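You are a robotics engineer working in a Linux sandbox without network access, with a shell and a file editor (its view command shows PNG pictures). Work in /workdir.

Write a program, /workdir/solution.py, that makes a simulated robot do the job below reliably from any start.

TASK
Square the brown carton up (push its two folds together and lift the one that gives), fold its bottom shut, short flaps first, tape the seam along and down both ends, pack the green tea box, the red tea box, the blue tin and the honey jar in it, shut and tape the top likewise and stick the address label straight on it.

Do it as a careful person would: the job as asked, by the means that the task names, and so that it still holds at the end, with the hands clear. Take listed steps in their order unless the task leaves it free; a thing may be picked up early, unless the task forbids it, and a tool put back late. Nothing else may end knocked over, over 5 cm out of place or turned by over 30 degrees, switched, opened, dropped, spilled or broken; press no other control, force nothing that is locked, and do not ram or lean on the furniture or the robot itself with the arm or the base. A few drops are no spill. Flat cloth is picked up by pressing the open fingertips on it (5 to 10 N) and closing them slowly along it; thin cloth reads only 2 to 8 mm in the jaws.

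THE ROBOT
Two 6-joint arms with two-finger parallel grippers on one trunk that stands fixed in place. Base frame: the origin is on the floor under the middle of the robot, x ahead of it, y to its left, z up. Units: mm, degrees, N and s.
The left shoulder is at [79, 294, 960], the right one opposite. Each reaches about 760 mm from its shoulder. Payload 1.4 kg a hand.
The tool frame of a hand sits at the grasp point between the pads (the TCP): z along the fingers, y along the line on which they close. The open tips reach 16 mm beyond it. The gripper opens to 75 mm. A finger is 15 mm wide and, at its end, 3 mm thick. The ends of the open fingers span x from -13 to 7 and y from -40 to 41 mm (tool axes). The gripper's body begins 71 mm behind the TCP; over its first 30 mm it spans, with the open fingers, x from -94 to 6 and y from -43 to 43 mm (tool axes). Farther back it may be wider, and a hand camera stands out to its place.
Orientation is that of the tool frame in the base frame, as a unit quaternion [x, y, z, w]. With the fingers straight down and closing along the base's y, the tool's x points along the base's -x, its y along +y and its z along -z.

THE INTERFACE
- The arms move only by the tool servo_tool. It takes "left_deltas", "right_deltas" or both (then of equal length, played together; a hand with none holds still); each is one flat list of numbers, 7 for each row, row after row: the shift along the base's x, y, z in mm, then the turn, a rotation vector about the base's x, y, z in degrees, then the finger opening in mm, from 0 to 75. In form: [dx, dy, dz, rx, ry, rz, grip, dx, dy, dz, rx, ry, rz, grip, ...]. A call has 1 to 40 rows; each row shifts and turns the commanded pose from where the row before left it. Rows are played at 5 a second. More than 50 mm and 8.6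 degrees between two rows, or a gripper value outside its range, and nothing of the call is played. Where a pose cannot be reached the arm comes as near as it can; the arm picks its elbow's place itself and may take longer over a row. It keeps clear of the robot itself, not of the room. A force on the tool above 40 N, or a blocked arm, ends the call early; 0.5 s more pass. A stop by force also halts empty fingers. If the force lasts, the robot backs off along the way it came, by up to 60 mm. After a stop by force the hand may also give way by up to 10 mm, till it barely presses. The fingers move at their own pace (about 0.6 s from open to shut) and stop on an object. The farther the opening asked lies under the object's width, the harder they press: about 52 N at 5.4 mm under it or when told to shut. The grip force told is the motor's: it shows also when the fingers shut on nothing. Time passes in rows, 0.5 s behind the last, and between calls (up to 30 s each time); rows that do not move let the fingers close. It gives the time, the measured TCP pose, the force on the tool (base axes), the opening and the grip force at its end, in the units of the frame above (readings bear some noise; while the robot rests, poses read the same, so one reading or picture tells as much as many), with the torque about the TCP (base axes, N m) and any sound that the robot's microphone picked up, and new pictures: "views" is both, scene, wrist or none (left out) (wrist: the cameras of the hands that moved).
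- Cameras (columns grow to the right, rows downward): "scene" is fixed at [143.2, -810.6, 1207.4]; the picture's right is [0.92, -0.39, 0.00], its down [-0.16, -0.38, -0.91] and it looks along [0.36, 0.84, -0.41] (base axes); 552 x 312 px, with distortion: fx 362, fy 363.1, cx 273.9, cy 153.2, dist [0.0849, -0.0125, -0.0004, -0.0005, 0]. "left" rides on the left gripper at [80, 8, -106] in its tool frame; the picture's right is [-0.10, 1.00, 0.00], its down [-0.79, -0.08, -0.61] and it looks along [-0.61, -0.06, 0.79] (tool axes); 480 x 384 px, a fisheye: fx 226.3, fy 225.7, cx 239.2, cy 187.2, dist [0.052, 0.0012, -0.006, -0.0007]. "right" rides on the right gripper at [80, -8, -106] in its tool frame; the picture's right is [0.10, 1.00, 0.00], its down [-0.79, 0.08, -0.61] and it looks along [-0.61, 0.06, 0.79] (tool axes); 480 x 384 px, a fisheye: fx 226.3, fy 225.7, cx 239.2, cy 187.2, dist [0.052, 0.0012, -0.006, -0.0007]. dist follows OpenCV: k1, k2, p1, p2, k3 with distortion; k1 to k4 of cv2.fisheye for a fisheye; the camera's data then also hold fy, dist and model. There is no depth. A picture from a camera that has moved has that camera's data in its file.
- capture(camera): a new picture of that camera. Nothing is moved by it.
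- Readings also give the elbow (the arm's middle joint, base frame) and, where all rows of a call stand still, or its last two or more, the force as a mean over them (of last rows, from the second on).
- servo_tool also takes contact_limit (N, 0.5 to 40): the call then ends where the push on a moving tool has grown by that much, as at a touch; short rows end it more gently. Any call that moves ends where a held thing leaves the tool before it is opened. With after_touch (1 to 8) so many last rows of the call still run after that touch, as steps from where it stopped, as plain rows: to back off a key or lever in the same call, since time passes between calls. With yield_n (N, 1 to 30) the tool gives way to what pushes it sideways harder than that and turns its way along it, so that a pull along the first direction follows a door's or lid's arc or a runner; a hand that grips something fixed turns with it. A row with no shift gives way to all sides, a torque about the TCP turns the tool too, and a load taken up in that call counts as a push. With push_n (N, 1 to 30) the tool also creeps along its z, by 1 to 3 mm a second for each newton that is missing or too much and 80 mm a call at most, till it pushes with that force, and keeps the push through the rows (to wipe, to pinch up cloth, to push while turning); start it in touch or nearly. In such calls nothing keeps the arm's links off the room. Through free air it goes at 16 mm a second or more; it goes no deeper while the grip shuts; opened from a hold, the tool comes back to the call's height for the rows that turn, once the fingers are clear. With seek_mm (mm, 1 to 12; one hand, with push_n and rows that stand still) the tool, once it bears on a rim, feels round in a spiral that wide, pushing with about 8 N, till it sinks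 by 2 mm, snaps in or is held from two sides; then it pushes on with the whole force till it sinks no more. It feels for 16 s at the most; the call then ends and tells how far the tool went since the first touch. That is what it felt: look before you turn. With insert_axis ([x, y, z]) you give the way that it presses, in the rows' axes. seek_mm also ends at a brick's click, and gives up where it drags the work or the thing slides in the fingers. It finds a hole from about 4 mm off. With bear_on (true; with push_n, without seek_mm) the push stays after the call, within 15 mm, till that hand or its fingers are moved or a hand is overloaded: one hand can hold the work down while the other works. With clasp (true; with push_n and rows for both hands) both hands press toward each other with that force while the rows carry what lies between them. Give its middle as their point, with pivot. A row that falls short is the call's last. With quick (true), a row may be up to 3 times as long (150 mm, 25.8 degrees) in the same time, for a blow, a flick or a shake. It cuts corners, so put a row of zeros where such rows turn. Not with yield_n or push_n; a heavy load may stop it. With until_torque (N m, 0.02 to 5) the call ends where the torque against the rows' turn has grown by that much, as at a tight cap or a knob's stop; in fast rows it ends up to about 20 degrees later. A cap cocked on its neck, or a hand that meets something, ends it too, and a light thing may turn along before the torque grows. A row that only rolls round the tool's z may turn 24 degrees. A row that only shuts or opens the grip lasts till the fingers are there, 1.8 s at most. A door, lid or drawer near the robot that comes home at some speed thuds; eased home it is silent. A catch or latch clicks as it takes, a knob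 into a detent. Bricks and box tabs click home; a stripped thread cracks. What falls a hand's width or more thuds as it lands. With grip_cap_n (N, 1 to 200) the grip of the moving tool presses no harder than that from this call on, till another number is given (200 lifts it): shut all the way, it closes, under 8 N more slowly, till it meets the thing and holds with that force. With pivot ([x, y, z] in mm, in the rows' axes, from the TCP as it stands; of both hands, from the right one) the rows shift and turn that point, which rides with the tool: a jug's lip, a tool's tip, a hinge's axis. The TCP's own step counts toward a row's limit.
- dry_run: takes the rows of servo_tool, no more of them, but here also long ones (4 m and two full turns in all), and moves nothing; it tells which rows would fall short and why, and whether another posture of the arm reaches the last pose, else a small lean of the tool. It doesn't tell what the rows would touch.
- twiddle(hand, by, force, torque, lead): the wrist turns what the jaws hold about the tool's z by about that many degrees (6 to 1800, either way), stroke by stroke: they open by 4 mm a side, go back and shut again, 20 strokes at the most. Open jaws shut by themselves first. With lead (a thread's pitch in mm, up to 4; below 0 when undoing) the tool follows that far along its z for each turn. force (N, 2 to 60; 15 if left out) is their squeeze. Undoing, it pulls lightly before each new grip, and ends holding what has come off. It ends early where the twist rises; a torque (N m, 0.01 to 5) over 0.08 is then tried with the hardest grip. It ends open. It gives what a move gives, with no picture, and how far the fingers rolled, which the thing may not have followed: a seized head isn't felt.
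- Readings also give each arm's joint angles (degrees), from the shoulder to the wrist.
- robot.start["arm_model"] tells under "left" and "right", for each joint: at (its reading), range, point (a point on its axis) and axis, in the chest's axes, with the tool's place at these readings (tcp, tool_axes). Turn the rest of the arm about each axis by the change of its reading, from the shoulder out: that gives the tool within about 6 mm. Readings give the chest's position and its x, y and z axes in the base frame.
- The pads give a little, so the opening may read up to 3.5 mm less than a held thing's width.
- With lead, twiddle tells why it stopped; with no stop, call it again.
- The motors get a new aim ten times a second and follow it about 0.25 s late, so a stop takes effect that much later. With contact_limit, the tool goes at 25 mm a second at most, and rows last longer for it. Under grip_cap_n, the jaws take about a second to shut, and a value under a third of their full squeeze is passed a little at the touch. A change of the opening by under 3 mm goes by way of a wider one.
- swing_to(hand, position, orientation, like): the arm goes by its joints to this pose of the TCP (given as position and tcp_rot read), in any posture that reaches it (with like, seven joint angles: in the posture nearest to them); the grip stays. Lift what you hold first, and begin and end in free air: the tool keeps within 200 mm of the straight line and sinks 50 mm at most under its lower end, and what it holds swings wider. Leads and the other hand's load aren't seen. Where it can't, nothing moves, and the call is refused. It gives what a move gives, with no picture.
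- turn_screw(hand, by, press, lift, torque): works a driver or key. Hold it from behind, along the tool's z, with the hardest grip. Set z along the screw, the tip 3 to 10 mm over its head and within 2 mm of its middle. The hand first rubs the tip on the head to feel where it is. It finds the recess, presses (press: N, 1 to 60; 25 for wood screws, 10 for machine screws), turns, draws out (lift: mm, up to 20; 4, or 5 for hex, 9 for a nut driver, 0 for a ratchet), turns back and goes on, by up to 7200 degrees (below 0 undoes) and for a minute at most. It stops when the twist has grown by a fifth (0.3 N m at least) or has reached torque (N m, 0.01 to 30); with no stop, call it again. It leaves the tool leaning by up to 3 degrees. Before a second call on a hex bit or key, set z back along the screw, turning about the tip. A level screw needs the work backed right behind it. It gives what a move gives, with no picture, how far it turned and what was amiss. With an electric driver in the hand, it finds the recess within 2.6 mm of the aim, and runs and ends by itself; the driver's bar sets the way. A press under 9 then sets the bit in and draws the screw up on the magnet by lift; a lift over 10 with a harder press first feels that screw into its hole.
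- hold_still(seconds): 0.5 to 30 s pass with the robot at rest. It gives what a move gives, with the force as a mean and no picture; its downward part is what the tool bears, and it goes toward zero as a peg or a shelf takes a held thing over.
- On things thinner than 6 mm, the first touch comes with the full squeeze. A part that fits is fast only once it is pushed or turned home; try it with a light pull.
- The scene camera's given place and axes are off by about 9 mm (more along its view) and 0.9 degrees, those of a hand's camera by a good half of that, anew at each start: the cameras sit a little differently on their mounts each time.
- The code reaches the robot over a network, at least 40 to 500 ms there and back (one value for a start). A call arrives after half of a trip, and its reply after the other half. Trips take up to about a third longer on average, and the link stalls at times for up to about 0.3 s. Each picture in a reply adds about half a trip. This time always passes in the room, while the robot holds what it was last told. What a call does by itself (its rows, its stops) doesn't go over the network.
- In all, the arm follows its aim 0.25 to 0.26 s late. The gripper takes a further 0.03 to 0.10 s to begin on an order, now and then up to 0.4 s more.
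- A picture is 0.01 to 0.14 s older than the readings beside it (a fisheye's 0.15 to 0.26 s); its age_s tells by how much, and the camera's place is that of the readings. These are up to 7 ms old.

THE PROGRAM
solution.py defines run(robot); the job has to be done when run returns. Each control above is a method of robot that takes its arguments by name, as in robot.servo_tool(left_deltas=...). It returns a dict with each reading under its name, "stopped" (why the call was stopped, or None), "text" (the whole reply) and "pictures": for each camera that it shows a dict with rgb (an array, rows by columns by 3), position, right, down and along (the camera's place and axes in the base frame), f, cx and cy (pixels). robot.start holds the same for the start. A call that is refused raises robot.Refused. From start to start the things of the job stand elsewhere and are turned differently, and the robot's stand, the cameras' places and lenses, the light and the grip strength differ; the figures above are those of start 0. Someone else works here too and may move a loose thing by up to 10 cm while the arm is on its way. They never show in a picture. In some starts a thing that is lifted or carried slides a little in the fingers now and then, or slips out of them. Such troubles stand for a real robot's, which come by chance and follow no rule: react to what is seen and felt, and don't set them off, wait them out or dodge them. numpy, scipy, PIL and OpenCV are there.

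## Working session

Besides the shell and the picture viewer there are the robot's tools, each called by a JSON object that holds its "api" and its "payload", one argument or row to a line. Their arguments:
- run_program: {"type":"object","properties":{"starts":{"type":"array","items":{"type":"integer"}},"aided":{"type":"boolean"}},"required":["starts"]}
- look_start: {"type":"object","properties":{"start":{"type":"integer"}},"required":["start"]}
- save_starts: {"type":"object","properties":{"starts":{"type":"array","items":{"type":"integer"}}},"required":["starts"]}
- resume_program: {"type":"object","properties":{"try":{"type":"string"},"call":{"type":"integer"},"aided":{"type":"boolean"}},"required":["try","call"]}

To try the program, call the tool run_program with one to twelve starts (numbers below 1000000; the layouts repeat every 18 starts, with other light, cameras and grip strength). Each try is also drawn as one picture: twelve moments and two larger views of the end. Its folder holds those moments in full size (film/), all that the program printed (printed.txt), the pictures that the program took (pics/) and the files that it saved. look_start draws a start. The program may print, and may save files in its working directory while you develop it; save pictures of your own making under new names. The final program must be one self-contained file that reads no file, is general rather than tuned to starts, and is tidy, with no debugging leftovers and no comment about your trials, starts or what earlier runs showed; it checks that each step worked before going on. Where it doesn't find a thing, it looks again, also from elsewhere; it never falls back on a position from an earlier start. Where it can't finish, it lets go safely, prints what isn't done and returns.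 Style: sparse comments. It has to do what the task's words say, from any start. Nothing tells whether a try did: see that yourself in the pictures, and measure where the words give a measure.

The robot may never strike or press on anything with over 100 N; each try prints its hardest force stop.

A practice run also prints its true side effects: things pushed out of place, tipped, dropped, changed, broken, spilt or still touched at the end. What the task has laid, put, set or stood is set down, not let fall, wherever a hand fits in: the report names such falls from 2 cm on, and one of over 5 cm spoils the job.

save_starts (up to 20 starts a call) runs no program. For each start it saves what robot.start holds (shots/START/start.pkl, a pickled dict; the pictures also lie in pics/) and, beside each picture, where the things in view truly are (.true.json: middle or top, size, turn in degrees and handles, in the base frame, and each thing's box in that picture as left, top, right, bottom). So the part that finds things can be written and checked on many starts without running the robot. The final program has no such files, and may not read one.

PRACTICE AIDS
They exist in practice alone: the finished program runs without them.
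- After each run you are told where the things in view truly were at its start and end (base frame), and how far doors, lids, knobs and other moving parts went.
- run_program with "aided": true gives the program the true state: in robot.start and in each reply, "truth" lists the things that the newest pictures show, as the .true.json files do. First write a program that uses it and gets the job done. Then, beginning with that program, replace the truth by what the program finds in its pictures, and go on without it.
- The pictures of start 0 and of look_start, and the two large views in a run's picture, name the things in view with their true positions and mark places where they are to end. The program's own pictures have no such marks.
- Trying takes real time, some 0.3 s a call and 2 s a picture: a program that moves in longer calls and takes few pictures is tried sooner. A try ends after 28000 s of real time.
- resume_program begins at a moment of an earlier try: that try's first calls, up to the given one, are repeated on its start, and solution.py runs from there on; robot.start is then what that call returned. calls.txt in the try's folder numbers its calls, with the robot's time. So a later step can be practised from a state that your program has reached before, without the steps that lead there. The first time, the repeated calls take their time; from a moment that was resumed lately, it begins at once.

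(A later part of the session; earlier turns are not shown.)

```bash
cd /workdir && wc src/*.py && cat mk last pv ed.py && cat src/kin.py src/body.py
```

```text
  110   771  5456 src/body.py
  202  1502 11125 src/cam.py
  277  1965 15303 src/carton.py
  117   971  7520 src/dev.py
  170  1170  8884 src/find.py
  117   571  3593 src/kin.py
  141   900  7505 src/pack.py
  237  1475 12059 src/rig.py
  169  1016  7867 src/rig0.py
  146   862  6070 src/shape.py
  121   806  6362 src/tape.py
 1807 12009 91744 total
#!/bin/bash
cd /workdir; cat src/{kin,body,shape,cam,rig,find,carton,tape,pack,dev}.py "$@" > solution.py; python3 -m py_compile solution.py; date +%T
#!/bin/bash
cd /workdir; d=$(ls -d runs/* | tail -1); echo $d $(date +%T); cat $d/out.txt | cut -c1-260 | tail -${1:-60}
#!/bin/bash
# pv cols scale glob... : montage of the last run's pictures
cd /workdir; d=${D:-$(ls -d runs/* | tail -1)}; c=$1; s=$2; shift; shift; fs=""
for p in "$@"; do for f in $d/pics/${p%%@*}.png; do if [[ $p == *@* ]]; then fs="$fs $f@${p##*@}"; else fs="$fs $f"; fi; done; done
rm -f v/a.png; ./mont.py v/a.png $c $s $fs
def sub(p,*pairs):
    p=p if '.' in p else '/workdir/src/%s.py'%p
    s=open(p).read()
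    for a,b in zip(pairs[::2],pairs[1::2]):
        if '…' in a:
            x,y=a.split('…'); i=s.index(x); j=s.index(y,i+len(x))+len(y); s=s[:i]+b+s[j:]
        else:
            assert a in s,a
            s=s.replace(a,b)
    open(p,'w').write(s)
import copy

import cv2
import numpy as np
from scipy.ndimage import gaussian_filter1d
from scipy.spatial.transform import Rotation as Rot

HANDS = ('left', 'right')
SIDE = {'left': 1.0, 'right': -1.0}
X, Y, Z = np.eye(3)


def unit(v):
    v = np.asarray(v, float)
    return v / np.linalg.norm(v)


def turn(axis, deg):
    K = np.cross(np.eye(3), unit(axis))
    a = np.radians(deg)[..., None, None]
    return np.eye(3) + np.sin(a) * K + (1.0 - np.cos(a)) * (K @ K)


def rotvec(R):
    return Rot.from_matrix(R).as_rotvec(degrees=True)


def from_rotvec(v):
    return Rot.from_rotvec(v, degrees=True).as_matrix()


def sd(deg):
    return np.sin(np.radians(deg))


def cd(deg):
    return np.cos(np.radians(deg))


def pose(p=(0, 0, 0), R=np.eye(3)):
    T = np.zeros(np.broadcast_shapes(np.shape(p)[:-1], np.shape(R)[:-2]) + (4, 4))
    T[..., :3, :3], T[..., :3, 3], T[..., 3, 3] = R, p, 1.0
    return T


def spun(axis, deg):
    return pose(R=turn(axis, deg))


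def inv(T):
    return np.linalg.inv(T)


def at(T, p):
    return np.asarray(p, float) @ T[:3, :3].T + T[:3, 3]


def heading(v):
    return np.degrees(np.arctan2(v[1], v[0]))


def axes(z, x):
    """Axes with the given z, and x as near to the given one as may be."""
    z = unit(z)
    x = unit(np.asarray(x, float) - z * np.dot(x, z))
    return np.column_stack([x, np.cross(z, x), z])


def blend(A, B, t):
    return pose(A[:3, 3] + t * (B[:3, 3] - A[:3, 3]), from_rotvec(t * rotvec(B[:3, :3] @ A[:3, :3].T)) @ A[:3, :3])


def wrap(a, period=360.0):
    return (a + period / 2) % period - period / 2


def grid(*ranges):
    return np.stack(np.meshgrid(*ranges, indexing='ij'), -1).reshape(-1, len(ranges)).astype(float)


LOW = np.array([-148.0, -88.0, 20.0, -88.0, 2.0, -118.0])
HIGH = np.array([173.0, 118.0, 175.0, 88.0, 178.0, 118.0])
STIFFNESS = np.array([80.0, 80.0, 80.0, 10.0, 10.0, 10.0])


def chain(hand, q):
    """Tool pose, and each joint's point and axis, at the six joint angles."""
    s = SIDE[hand]
    q = np.moveaxis(np.asarray(q, float), -1, 0)
    R = turn(Z, -s * q[0])
    p1 = np.array([60.0, 300.0 * s, 960.0]) + 0.0 * R[..., 0]
    p2 = p1 + 20.0 * R[..., 0]
    p3 = p2 + 264.0 * (R @ turn(Y, q[1]))[..., 2]
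    p4 = p3 + 252.2 * (R @ turn(Y, q[1] + q[2] - 13.76))[..., 2]
    R4 = R @ turn(Y, q[1] + q[2] + q[3])
    p5 = p4 + 74.0 * R4[..., 2]
    R5 = R4 @ turn(X, -s * (q[4] - 90.0))
    R6 = R5 @ turn(Z, -s * q[5])
    return (pose(p5 + R6 @ [44.0, 0.0, 166.2], R6), np.stack([p1, p2, p3, p4, p5, p5], -2),
            np.stack([-s * R[..., 2], R[..., 1], R[..., 1], R[..., 1], -s * R4[..., 0], -s * R5[..., 2]], -2))


def joints(hand, T):
    """Joint angles for a tool pose and their least margin in degrees (below 0: out of reach)."""
    s = SIDE[hand]
    w = np.moveaxis(T[..., :3, :] @ [-44.0, 0.0, -166.2, 1.0] - [60.0, 300.0 * s, 960.0], -1, 0)
    az = heading(w)
    M = turn(Z, -az) @ T[..., :3, :3]
    pitch = wrap(heading([M[..., 2, 2], M[..., 0, 2]]) - 135.0) + 135.0
    side = np.degrees(np.arcsin(np.clip(-M[..., 1, 2], -1, 1)))
    roll = heading([M[..., 1, 1], M[..., 1, 0]])
    r, h = np.hypot(w[0], w[1]) - 20.0 - 74.0 * sd(pitch), w[2] - 74.0 * cd(pitch)
    c = (r * r + h * h - 264.0 ** 2 - 252.2 ** 2) / (2 * 264.0 * 252.2)
    bend = np.degrees(np.arccos(np.clip(c, -1, 1)))
    q2, q3 = heading([h, r]) - heading([264.0 + 252.2 * cd(bend), 252.2 * sd(bend)]), bend + 13.76
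    q = np.stack([-s * az, q2, q3, pitch - q2 - q3, 90.0 - s * side, -s * roll], -1)
    return q, np.minimum(q - LOW, HIGH - q).min(-1) - 100.0 * np.maximum(0.0, c - 1.0)


TABLE = 740.0
TIP = np.array([-3.0, 0.0, 16.0])
FINGER = np.array([(2, 14.5, 1.6), (-8, 14.5, 1.6), (3, 3, 3), (-19, 3, 3), (1, -11, 4.5), (-15, -11, 4.5),
                   (-31, -11, 4.5), (0, -27, 7), (-22, -27, 7), (-43, -27, 7), (-5, -45, 12), (-32, -45, 12),
                   (-57, -45, 12), (-5, -61, 12), (-42, -62, 12), (-80, -62, 12)])
PALM = np.array([(x, y, -79, 14) for x in (-8, -44, -80) for y in (-30, 0, 30)]
                + [(-44, 0, -112, 30), (-44, 0, -150, 32), (-44, 0, -188, 34), (-80, 0, -105, 16),
                   (0, 0, -126, 10), (25, 0, -124, 11), (52, 0, -122, 12), (82, 0, -116, 22)], float)
RADII = np.concatenate([FINGER[:, 2], FINGER[:, 2], PALM[:, 3], [42, 44, 36, 36, 40, 45, 55, 45, 45, 45, 48]])
ROOM = np.concatenate([np.tile(np.clip(0.14 * (16 - FINGER[:, 1]), 2, 12), 2), np.full(len(PALM), 14), np.full(11, 20)])
HAND = 2 * len(FINGER) + len(PALM)
UPPER = np.arange(len(RADII) - 4, len(RADII))
LENS = {h: pose([79.4, 7.9 * s, -106.1], axes([-0.61, -0.06 * s, 0.79], [-0.1 * s, 1, 0])) for h, s in SIDE.items()}
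TIPS = np.r_[:4, len(FINGER):len(FINGER) + 4]


def box(T, lo, hi):
    lo, hi = np.array(lo, float), np.array(hi, float)
    return inv(T @ pose((lo + hi) / 2)), np.abs(hi - lo) / 2


def gaps(P, boxes):
    """Distance of each point from the nearest box; one with two half sizes is round."""
    flat = P.reshape(-1, 3).T
    best = np.full(flat.shape[1], 1e3)
    for T, half in boxes:
        p = np.abs(T[:3, :3] @ flat + T[:3, 3:])
        d = (p if len(half) == 3 else np.array([np.hypot(p[0], p[1]), p[2]])) - half[:, None]
        best = np.minimum(best, np.sqrt((np.maximum(d, 0) ** 2).sum(0)) + np.minimum(d.max(0), 0))
    return best.reshape(P.shape[:-1])


def apart(P, Q, radii):
    square = (P * P).sum(-1)[..., None] + (Q * Q).sum(-1)[..., None, :] - 2 * P @ np.swapaxes(Q, -1, -2)
    return (np.sqrt(np.abs(square)) - radii).min(-1)


STAND = box(np.eye(4), [-300, -420, 788], [168, 420, 860])
MAST = box(np.eye(4), [-100, -40, 0], [0, 40, 2000])
TOP = box(np.eye(4), [0, -2000, 0], [2000, 2000, TABLE])
USUAL = np.r_[0, 0.15, np.zeros(12), -1.3, 0, -0.95, 0]
DOUBT = np.r_[0.25, 0.25, 0.3, 2.3, 1.3, 2.1, 4.3, 3.5, 4.6, 0.35, 0.45, 0.3, 10.0, 2.3, 1.5, 0.13, 0.3, 0.2]


class Arm:
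    """Geometry of one arm. Joint angles are as read; poses are as they truly are."""

    def __init__(self, hand):
        self.hand = hand
        self.state, self.gain = USUAL, np.array([0.975, 1.0, 1.04], np.float32)
        self.hold()

    @property
    def state(self):
        return self.errors

    @state.setter
    def state(self, errors):
        foot = pose([60.0, 300.0 * SIDE[self.hand], 900.0])
        self.errors, self.offset = errors, errors[:6]
        self.mount = pose(errors[6:9], from_rotvec(errors[9:12]))
        self.base = foot @ pose(errors[12:15], from_rotvec(errors[15:18])) @ inv(foot)

    def hold(self, balls=np.zeros((0, 4)), weight=0.0, centre=(0, 0, 0)):
        self.held, self.weight, self.centre = np.array(balls, float), weight, centre
        self.radii = np.concatenate([RADII, self.held[:, 3]])
        self.room = np.concatenate([ROOM, np.full(len(balls), 10.0)])

    def sag(self, q):
        """What the gears give, unread, under the hand and its load."""
        return 0.1 * (self.give(q, -11.0 * Z, (-35, 0, -122)) + self.give(q, -self.weight * Z, self.centre))

    def tool(self, q):
        return self.base @ chain(self.hand, q + self.offset + self.sag(q))[0]

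    def solve(self, T):
        q, margin = joints(self.hand, inv(self.base) @ T)
        q = q - self.offset
        return q, np.minimum(np.minimum(q - LOW, HIGH - q).min(-1), margin + 5.0)

    def give(self, q, force, point):
        """How far the joints must be aimed past q to put this force on a point of the tool."""
        T, P, A = chain(self.hand, q + self.offset)
        arms = (T[..., :3, :3] @ np.asarray(point, float)[..., None])[..., 0] + T[..., :3, 3]
        torque = (A * np.cross(arms[..., None, :] - P, np.asarray(force, float)[..., None, :])).sum(-1)
        return np.degrees(torque / 1000.0 / STIFFNESS)

    def balls(self, q, grip):
        T, P, A = chain(self.hand, q + self.offset)
        fingers = [np.column_stack([FINGER[:, 0], s * (grip / 2 + FINGER[:, 2]), FINGER[:, 1]]) for s in (1, -1)]
        place = lambda p: p @ np.swapaxes(T[..., :3, :3], -1, -2) + T[..., None, :3, 3]
        _, p2, p3, p4, p5, _ = np.moveaxis(P, -2, 0)
        links = ([p5 + 65.0 * SIDE[self.hand] * A[..., 4, :]] + [p4 + t * (p3 - p4) for t in np.linspace(0, 1, 6)]
                 + [p3 + t * (p2 - p3) for t in (0.25, 0.5, 0.75, 1.0)])
        return at(self.base, np.concatenate([place(np.vstack(fingers + [PALM[:, :3]])), np.stack(links, -2),
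                                             place(self.held[:, :3])], -2))

    def clearance(self, q, grip, boxes, touched=(), other=None):
        """Least gap round the arm as a share of what is wanted; the fingertips may meet the touched boxes."""
        P = self.balls(q, grip)
        gap = gaps(P, touched)
        gap[..., TIPS] = 1e3
        gap = np.minimum(gap, gaps(P, boxes))
        free = np.r_[:HAND, len(RADII):len(self.radii)]
        gap[..., free] = np.minimum(gap[..., free], apart(P[..., free, :], P[..., UPPER, :], RADII[UPPER] + 6.0))
        if other is not None:
            gap = np.minimum(gap, apart(P, *other) - 10.0)
        return ((gap - self.radii) / self.room).min(-1)
```

```bash
cd /workdir && cat src/shape.py src/rig.py
```

```text
TEAL, CARD, GREEN, RED, GOLD, BLUE, WHITE, DARK, TAPE = range(9)


class Prism:
    """A convex prism along its own z; colour is that of its ends, or None where they are not looked for."""

    def __init__(self, outline, low, high, colour):
        p = np.array(outline, float)
        along = np.roll(p, -1, 0) - p
        size = np.linalg.norm(along, axis=1)
        out = np.column_stack([along[:, 1], -along[:, 0], 0 * size]) / size[:, None]
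        self.low, self.high, self.colour = low, high, colour
        self.corners = np.vstack([np.column_stack([p, z + 0 * size]) for z in (low, high)])
        self.normals = np.vstack([out, -Z, Z])
        self.levels = (self.corners @ self.normals.T).max(0)
        spots = [(k, (i + 0.5) / n) for k, n in enumerate(np.ceil(size / 14.0).astype(int)) for i in range(n)]
        self.rim = np.array([(*(p[k] + t * along[k]), 0.0) for k, t in spots])
        self.out = out[[k for k, _ in spots]]

    def box(self, T):
        frame, half = box(T, self.corners.min(0), self.corners.max(0))
        return frame, half[len(self.corners) > 8:]

    def cast(self, origin, rays):
        """Distance along each ray to the prism."""
        slope = rays @ self.normals.T
        slope[np.abs(slope) < 1e-9] = 1e-9
        t = (self.levels - self.normals @ origin) / slope
        near, far = np.where(slope < 0, t, -np.inf).max(-1), np.where(slope > 0, t, np.inf).min(-1)
        return np.where((near < far) & (near > 0), near, np.inf)


def slab(lo, hi, colour=None):
    return Prism([(lo[0], lo[1]), (hi[0], lo[1]), (hi[0], hi[1]), (lo[0], hi[1])], lo[2], hi[2], colour)


def drum(centre, radius, low, high, colour=None):
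    a = np.arange(0, 360, 20)
    return Prism(centre + radius / cd(10) * np.column_stack([cd(a), sd(a)]), low, high, colour)


GOODS = ('green tea box', 'red tea box', 'blue tin', 'honey jar')
SHAPES = {
    'green tea box': [slab((-42.5, -26, 0), (42.5, 26, 40), GREEN)],
    'red tea box': [slab((-42.5, -26, 0), (42.5, 26, 40), RED)],
    'blue tin': [drum((0, 0), 28.5, 0, 39.5, GOLD)],
    'honey jar': [drum((0, 0), 23, 0, 30), drum((0, 0), 21.5, 30, 40.5, GOLD)],
    'label feeder': [slab((-60, -49, 0), (60, 59.5, 73.5), DARK), slab((-38.5, -83.3, 74.5), (38.5, 32, 75), WHITE)],
    'label': [slab((-57, -38, -0.5), (57, 38, 0), WHITE)],
    'tape gun': [slab((-153, -27.5, 11), (-23, -7.5, 45), RED), drum((36, 8), 54, 0, 53, TAPE),
                 drum((36, 8), 36.5, 53, 54, RED), drum((141.5, -50.5), 12, 0, 54, DARK), slab((85, -45, 0), (138, 0, 5))],
    'leaflet': [slab((-210, 0, -120), (210, 322, 0), WHITE)],
}


class Thing:
    """Something on the table; its state is x, y, z and heading."""

    def __init__(self, name, state):
        self.name, self.state = name, np.array(state, float)

    def changed(self, state):
        twin = copy.copy(self)
        twin.state = np.array(state, float)
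        return twin

    @property
    def T(self):
        return pose(self.state[:3], turn(Z, self.state[3]))

    def parts(self):
        T = self.T @ spun(X, 54.5) if self.name == 'leaflet' else self.T
        return [(T, prism) for prism in SHAPES[self.name]]

    def boxes(self):
        return [prism.box(T) for T, prism in self.parts()]


LENGTH, WIDTH, HEIGHT, BOARD, FLAP = 220.0, 150.0, 101.5, 3.5, 75.8
RIGHT, BACK, LEFT, FRONT = range(4)
SKEW, NEAR, FAR = 4, slice(5, 9), slice(9, 13)
CREASES = [HEIGHT / 2 - BOARD, HEIGHT / 2] * 2
WALLS = [slab((-n / 2 - 1, -c, -BOARD / 2), (n / 2 + 1, c, BOARD / 2), CARD) for n, c in zip([WIDTH, LENGTH] * 2, CREASES)]
FLAPS = [slab((2.8 - n / 2, 0, -BOARD / 2), (n / 2 - 2.8, FLAP, BOARD / 2), CARD) for n in [WIDTH, LENGTH] * 4]


class Carton(Thing):
    """T lies in the middle, with x along the length and z toward the end being worked on; roll turns it about x.

    The state goes on with the angle between the walls and those of the four near and the four far flaps.
    """

    def __init__(self, x, y, yaw):
        super().__init__('carton', [x, y, TABLE + 6.2, yaw, 2.1] + [0.0] * 8)
        self.roll = 90.0

    @property
    def T(self):
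        return super().T @ spun(X, self.roll)

    def wall(self, k):
        skew = self.state[SKEW]
        side = pose(WIDTH / 2 * turn(Z, skew)[:, 0]) if k % 2 else pose(LENGTH / 2 * X, turn(Z, skew - 180.0))
        return spun(Z, 180.0 * (k // 2)) @ side @ pose(BOARD / 2 * Y)

    def hinge(self, k, angle=None):
        """Frame of flap k in the carton: x along its crease, y out of the carton, z toward its edge."""
        angle = self.state[5 + k] if angle is None else angle
        return self.wall(k % 4) @ spun(Y, 180.0 * (k // 4)) @ pose(CREASES[k % 4] * Z, turn(X, angle))

    def parts(self):
        frames = np.array([self.hinge(k) for k in range(8)] + [self.wall(k) for k in range(4)])
        return list(zip(self.T @ frames @ spun(X, 90.0), FLAPS + WALLS))

    def folded(self, angles):
        state = self.state.copy()
        for k, angle in angles.items():
            state[5 + k] = angle
        return self.changed(state)

    def sheared(self, skew):
        """The same carton with its front wall left where it is."""
        state = self.state.copy()
        state[:3] = at(self.T, WIDTH / 2 * (turn(Z, skew) - turn(Z, state[SKEW]))[:, 0])
        state[SKEW] = skew
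        return self.changed(state)

    def reversed(self):
        """The same carton, told from its other end."""
        order = np.array([RIGHT, FRONT, LEFT, BACK])
        twin = self.changed([*self.state[:SKEW], 180.0 - self.state[SKEW], *self.state[FAR][order], *self.state[NEAR][order]])
        twin.roll = wrap(self.roll + 180.0)
        return twin

    @property
    def place(self):
        return np.array([*self.state[[0, 1, 3]], self.roll])

    def placed(self, x, y, yaw, roll):
        """The same carton resting on the table elsewhere."""
        twin = self.changed([x, y, 0.0, yaw, *self.state[SKEW:]])
        twin.roll = roll
        twin.state[2] = TABLE - min(at(T, prism.corners)[:, 2].min() for T, prism in twin.parts())
        return twin


class Failed(Exception):
    pass


FRICTION = np.array([0.13, 0.35, 0.25, 0.2, 0.2, 0.25])
ATTITUDES = np.array([turn(Z, az) @ turn(Y, 180.0 - lean) @ turn(Z, roll)
                      for lean in range(0, 91, 10)
                      for az in np.linspace(0, 360, max(1, int(34 * sd(lean))), endpoint=False)
                      for roll in range(0, 360, 20)])
POINTING = pose(R=ATTITUDES) @ pose(-TIP)


def other(hand):
    return HANDS[hand == 'left']


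def short(value, wanted):
    return np.maximum(0.0, 1.0 - value / wanted)


def strain(margin):
    return 3.0 * short(margin, 9.0) ** 2 + 0.2 * short(margin, 30.0)


def squeeze(room):
    return 3.0 * short(room, 1.0) ** 2 + 0.2 * short(room, 2.0)


class Stance:
    """How a hand is held in a work frame. Called, it gives the joint angles that put a force on the frame's origin."""

    def __init__(self, rig, hand, grip, cost, G, spin=np.zeros(3)):
        self.rig, self.hand, self.grip, self.cost, self.G, self.spin = rig, hand, grip, cost, G, spin
        self.arm, self.point = rig.arm[hand], inv(G)[:3, 3]

    def __call__(self, frame, force=(0, 0, 0), share=0.0, back=0.0):
        G = pose(R=from_rotvec((np.clip(share, 0, 1) - 0.5) * self.spin)) @ self.G @ pose(-back * Z)
        return self.rig.reach(self.hand, frame @ G, force, self.point)

    def shapes(self, marks):
        return [(self.arm.balls(self.arm.solve(T @ pose(R=from_rotvec(t * self.spin)) @ self.G)[0], self.grip), self.arm.radii)
                for t, (T, _, _) in zip(np.linspace(-0.5, 0.5, len(marks)), marks)]

    def lag(self, frame):
        """How far the hand stays behind the frame, with what the gears give unread."""
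        q, aim = self.rig.q[self.hand], self.rig.aim[self.hand]
        return frame[:3, 3] - at(self.arm.tool(q + 0.1 * (q - aim)), self.point)

    def lack(self, frame, way):
        """The further force that way which would make up for the lag."""
        give = np.radians(self.arm.give(self.rig.q[self.hand], way, self.point))
        return self.lag(frame) @ way / (1100.0 * give ** 2 @ STIFFNESS)

    def approach(self, far, near=None):
        self.rig.travel(self.hand, far, self.grip)
        self.rig.settle(**{self.hand: far if near is None else near})


class Rig:
    """Moves both arms along joint paths."""

    def __init__(self, robot):
        self.robot = robot
        self.arm = {h: Arm(h) for h in HANDS}
        self.take(robot.start)
        self.sent = dict(self.q)
        self.aim = dict(self.q)
        self.bias = {h: np.zeros(6) for h in HANDS}
        self.drag = {h: np.zeros(6) for h in HANDS}
        self.grip = {h: 75.0 for h in HANDS}
        self.dice = np.random.default_rng(0)

    def take(self, reply):
        self.now = reply
        self.q = {h: np.delete(reply[h + '_joint angles'], 2) for h in HANDS}

    def boxes(self, *without):
        return [STAND, MAST, TOP]

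    def tool(self, h):
        return self.arm[h].tool(self.q[h])

    def shape(self, h, q=None):
        return self.arm[h].balls(self.q[h] if q is None else q, self.grip[h]), self.arm[h].radii

    def reach(self, h, T, force=(0, 0, 0), point=(0, 0, 0)):
        q, margin = self.arm[h].solve(T)
        if margin < -1.5:
            raise Failed(f'the {h} arm cannot reach {T[:3, 3].round()}')
        return q + self.arm[h].give(q, force, point) - self.arm[h].sag(q)

    def move(self, step=20.0, grip=None, rest=0, **options):
        """Takes each named hand through its joint angles or poses; with both, they pass their points together."""
        paths = {h: options.pop(h) for h in HANDS if h in options}
        paths = {h: [self.aim[h]] + [p if np.ndim(p) == 1 else self.reach(h, p)
                                     for p in (path if isinstance(path, list) else [path])] for h, path in paths.items()}
        for h in paths:
            self.grip[h] = float(self.grip[h] if grip is None else grip.get(h, self.grip[h]) if isinstance(grip, dict) else grip)
        rows = []
        for k in range(1, max(map(len, paths.values()))):
            legs = {h: (p[min(k - 1, len(p) - 1)], p[min(k, len(p) - 1)]) for h, p in paths.items()}
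            count = 1
            for h, (a, b) in legs.items():
                T = chain(h, np.linspace(a, b, 9))[0]
                way = np.linalg.norm(np.diff(T[:, :3, 3], axis=0), axis=1).max() / step
                spin = np.linalg.norm(rotvec(T[1:, :3, :3] @ np.swapaxes(T[:-1, :3, :3], 1, 2)), axis=1).max() / 6.5
                count = max(count, int(np.ceil(8 * max(way, spin))), int(np.ceil(np.abs(b - a).max() / 8)))
            rows += [{h: a + (b - a) * (i + 1) / count for h, (a, b) in legs.items()} for i in range(count)]
        rows += rows[-1:] * rest
        views = options.pop('views', 'none')
        for k in range(0, len(rows), 40):
            self.play(rows[k:k + 40], dict(options, views=views if k + 40 >= len(rows) else 'none'))

    def play(self, rows, options):
        for h in rows[0]:
            arm, deltas = self.arm[h], []
            for row in rows:
                self.drag[h] = np.clip(self.drag[h] + 2.0 * (row[h] - self.aim[h]), -FRICTION, FRICTION)
                q = row[h] + self.bias[h] + self.drag[h] + arm.give(row[h], arm.weight * Z, arm.centre)
                q = np.clip(q, LOW, HIGH)
                A, B = chain(h, self.sent[h])[0], chain(h, q)[0]
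                deltas += [*(B[:3, 3] - A[:3, 3]), *rotvec(B[:3, :3] @ A[:3, :3].T), self.grip[h]]
                self.aim[h], self.sent[h] = row[h], q
            options[h + '_deltas'] = [float(d) for d in deltas]
        self.take(self.robot.servo_tool(**options))
        if self.now['stopped'] or 'out of reach' in self.now['text']:
            for h in rows[0]:
                self.aim[h] = self.sent[h] = self.q[h]
            raise Failed('a move was cut short')

    def wait(self, seconds):
        self.take(self.robot.hold_still(seconds=seconds))

    def jaws(self, h, grip, **options):
        self.move(grip=grip, rest=2, **{h: self.aim[h]}, **options)
        return self.now[h + '_opening']

    def withdraw(self, *hands, back=30.0):
        """Takes the force off the hands and draws them back along their fingers."""
        self.move(12.0, **{h: [self.q[h], self.tool(h) @ pose(-back * Z)] for h in hands})

    def settle(self, rounds=2, **goals):
        """Trims the aim in free air until the hands are where they should be."""
        goals = {h: g if np.ndim(g) == 1 else self.reach(h, g) for h, g in goals.items()}
        if any(np.abs(q - self.aim[h]).max() > 1e-6 for h, q in goals.items()):
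            self.move(step=12.0, **goals)
        for _ in range(rounds):
            off = {h: q for h, q in goals.items()
                   if np.linalg.norm((self.arm[h].tool(q) - self.tool(h))[:3, 3]) > 1.2}
            for h, q in off.items():
                self.bias[h] = np.clip(self.bias[h] + q - self.q[h], -2.5, 2.5)
            if off:
                self.move(**off)

    def route(self, h, goal, grip):
        arm, start, rest, boxes = self.arm[h], self.aim[h], self.shape(other(h)), self.boxes()
        ends = arm.clearance(np.array([start, goal]), grip, boxes, other=rest)
        weights = np.array([1.0, 1.0, 0.8, 0.5, 0.4, 0.2])

        def fault(nodes, spacing):
            along = np.concatenate([[0], np.cumsum(np.linalg.norm(np.diff(nodes, axis=0) * weights, axis=1) + 1e-6)])
            s = np.linspace(0, along[-1], int(along[-1] / spacing) + 3)
            q = np.column_stack([np.interp(s, along, column) for column in nodes.T])
            wanted = np.minimum(1.5, np.minimum(ends[0] + 0.08 * s, ends[1] + 0.08 * (along[-1] - s)) - 0.2)
            return max(0.0, (wanted - arm.clearance(q, grip, boxes, other=rest)).max()), along[-1]

        best = np.linspace(start, goal, 4)
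        bad, length = fault(best, 1.2)
        for k in range(900 * (bad > 0)):
            nodes = best.copy() if k % 4 else np.linspace(start, goal, 4)
            noise = self.dice.normal(size=(2, 6)) * self.dice.integers(0, 2, (2, 1)) + self.dice.normal(size=6) * (k % 3 == 0)
            nodes[1:3] = np.clip(nodes[1:3] + noise * self.dice.choice([2.0, 5.0, 12.0]) / np.sqrt(weights), LOW + 3, HIGH - 3)
            rough = fault(nodes, 8.0)
            if 200 * rough[0] + rough[1] < 200 * bad + length:
                fine = fault(nodes, 1.2)
                if 200 * fine[0] + fine[1] < 200 * bad + length:
                    best, (bad, length) = nodes, fine
            if bad == 0 and k > 60:
                break
        if bad > 0.9:
            raise Failed(f'the {h} arm finds no free way')
        return list(best[1:])

    def travel(self, h, goal, grip=None, **options):
        goal = goal if np.ndim(goal) == 1 else self.reach(h, goal)
        grip = self.grip[h] if grip is None else grip
        self.move(**{h: self.route(h, goal, grip)}, **{'step': 32.0, **options}, grip=grip)

    def stance(self, h, marks, grip, choices=POINTING, liking=lambda R: 0.0, rivals=None, swing=False, without=('carton',)):
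        """The best of the choices (tool poses in a work frame) for passing marks of (frame, force, touched boxes).

        With swing, the tool may be turned about the frame's origin, and go on turning on the way.
        """
        arm, boxes = self.arm[h], self.boxes(*without)

        def costs(G, spin, keep):
            cost = liking(G[:, :3, :3]) + (np.linalg.norm(spin, axis=1) / 120.0) ** 2
            solved, margins, point = [], [], inv(G)[:, :3, 3]
            for t, (T, force, _) in zip(np.linspace(-0.5, 0.5, len(marks)), marks):
                q, margin = arm.solve(T @ pose(R=from_rotvec(t * spin)) @ G)
                aimed = q + arm.give(q, force, point) if np.any(force) and len(G) < 1000 else q
                margins.append(np.minimum(margin, np.minimum(aimed - LOW, HIGH - aimed).min(-1) + 2))
                solved.append((q, aimed))
            cost += strain(np.min(margins, 0)) + 20.0 * np.any(np.abs(np.diff([q for q, _ in solved], axis=0)) > 130, axis=(0, 2))
            order = np.argsort(cost)[:keep]
            room = np.full(len(order), 9.0)
            for k in np.roll(np.arange(len(marks)), 1):
                (q, aimed), rival = solved[k], rivals and rivals[min(k, len(rivals) - 1)]
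                room = np.minimum(room, arm.clearance(q[order], grip, boxes, marks[k][2], rival))
                if aimed is not q:
                    room = np.minimum(room, arm.clearance(aimed[order], grip, [STAND], other=rival) + 1.0)
                total = cost[order] + squeeze(room)
                alive = np.argsort(total)[:max(40, len(order) // 3)]
                order, room, total = order[alive], room[alive], total[alive]
            return total[:8], G[order[:8]], spin[order[:8]]

        cost, G, spin = costs(choices, np.zeros((len(choices), 3)), 1200)
        for spread in (8.0, 6.0, 5.0, 4.0, 2.0) * swing:
            noise = self.dice.normal(size=(2, 15 * len(G), 3)) * spread
            noise[:, :len(G)] = 0
            cost, G, spin = costs(pose(R=from_rotvec(noise[0])) @ np.tile(G, (15, 1, 1)), np.tile(spin, (15, 1)) + 2 * noise[1], 120)
        return Stance(self, h, grip, cost[0], G[0], spin[0])

    def vantage(self, h, target, distance=280.0, towards=Z):
        """Joint angles from which the hand's camera has the target in the clear part of its picture."""
        arm = self.arm[h]
        sights = pose(target, ATTITUDES[ATTITUDES[:, 2, 2] < -0.4])
        spans = np.array([0.7, 0.85, 1.0, 1.2])
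        eyes = np.concatenate([sights @ pose(-distance * span * Z) for span in spans])
        q, margin = arm.solve(eyes @ spun(X, -24.0) @ inv(LENS[h]))
        cost = (4.0 * (1.0 + eyes[:, :3, 2] @ unit(towards)) + np.repeat(np.abs(spans - 1.0), len(sights))
                + 5.0 * short(margin, 6.0) + np.abs(q - self.aim[h]).max(1) / 250.0)
        order = np.argsort(cost)[:1500]
        room = arm.clearance(q[order], self.grip[h], self.boxes(), other=self.shape(other(h)))
        return q[order[np.argmin(cost[order] + 8.0 * short(room, 2.0))]]
```

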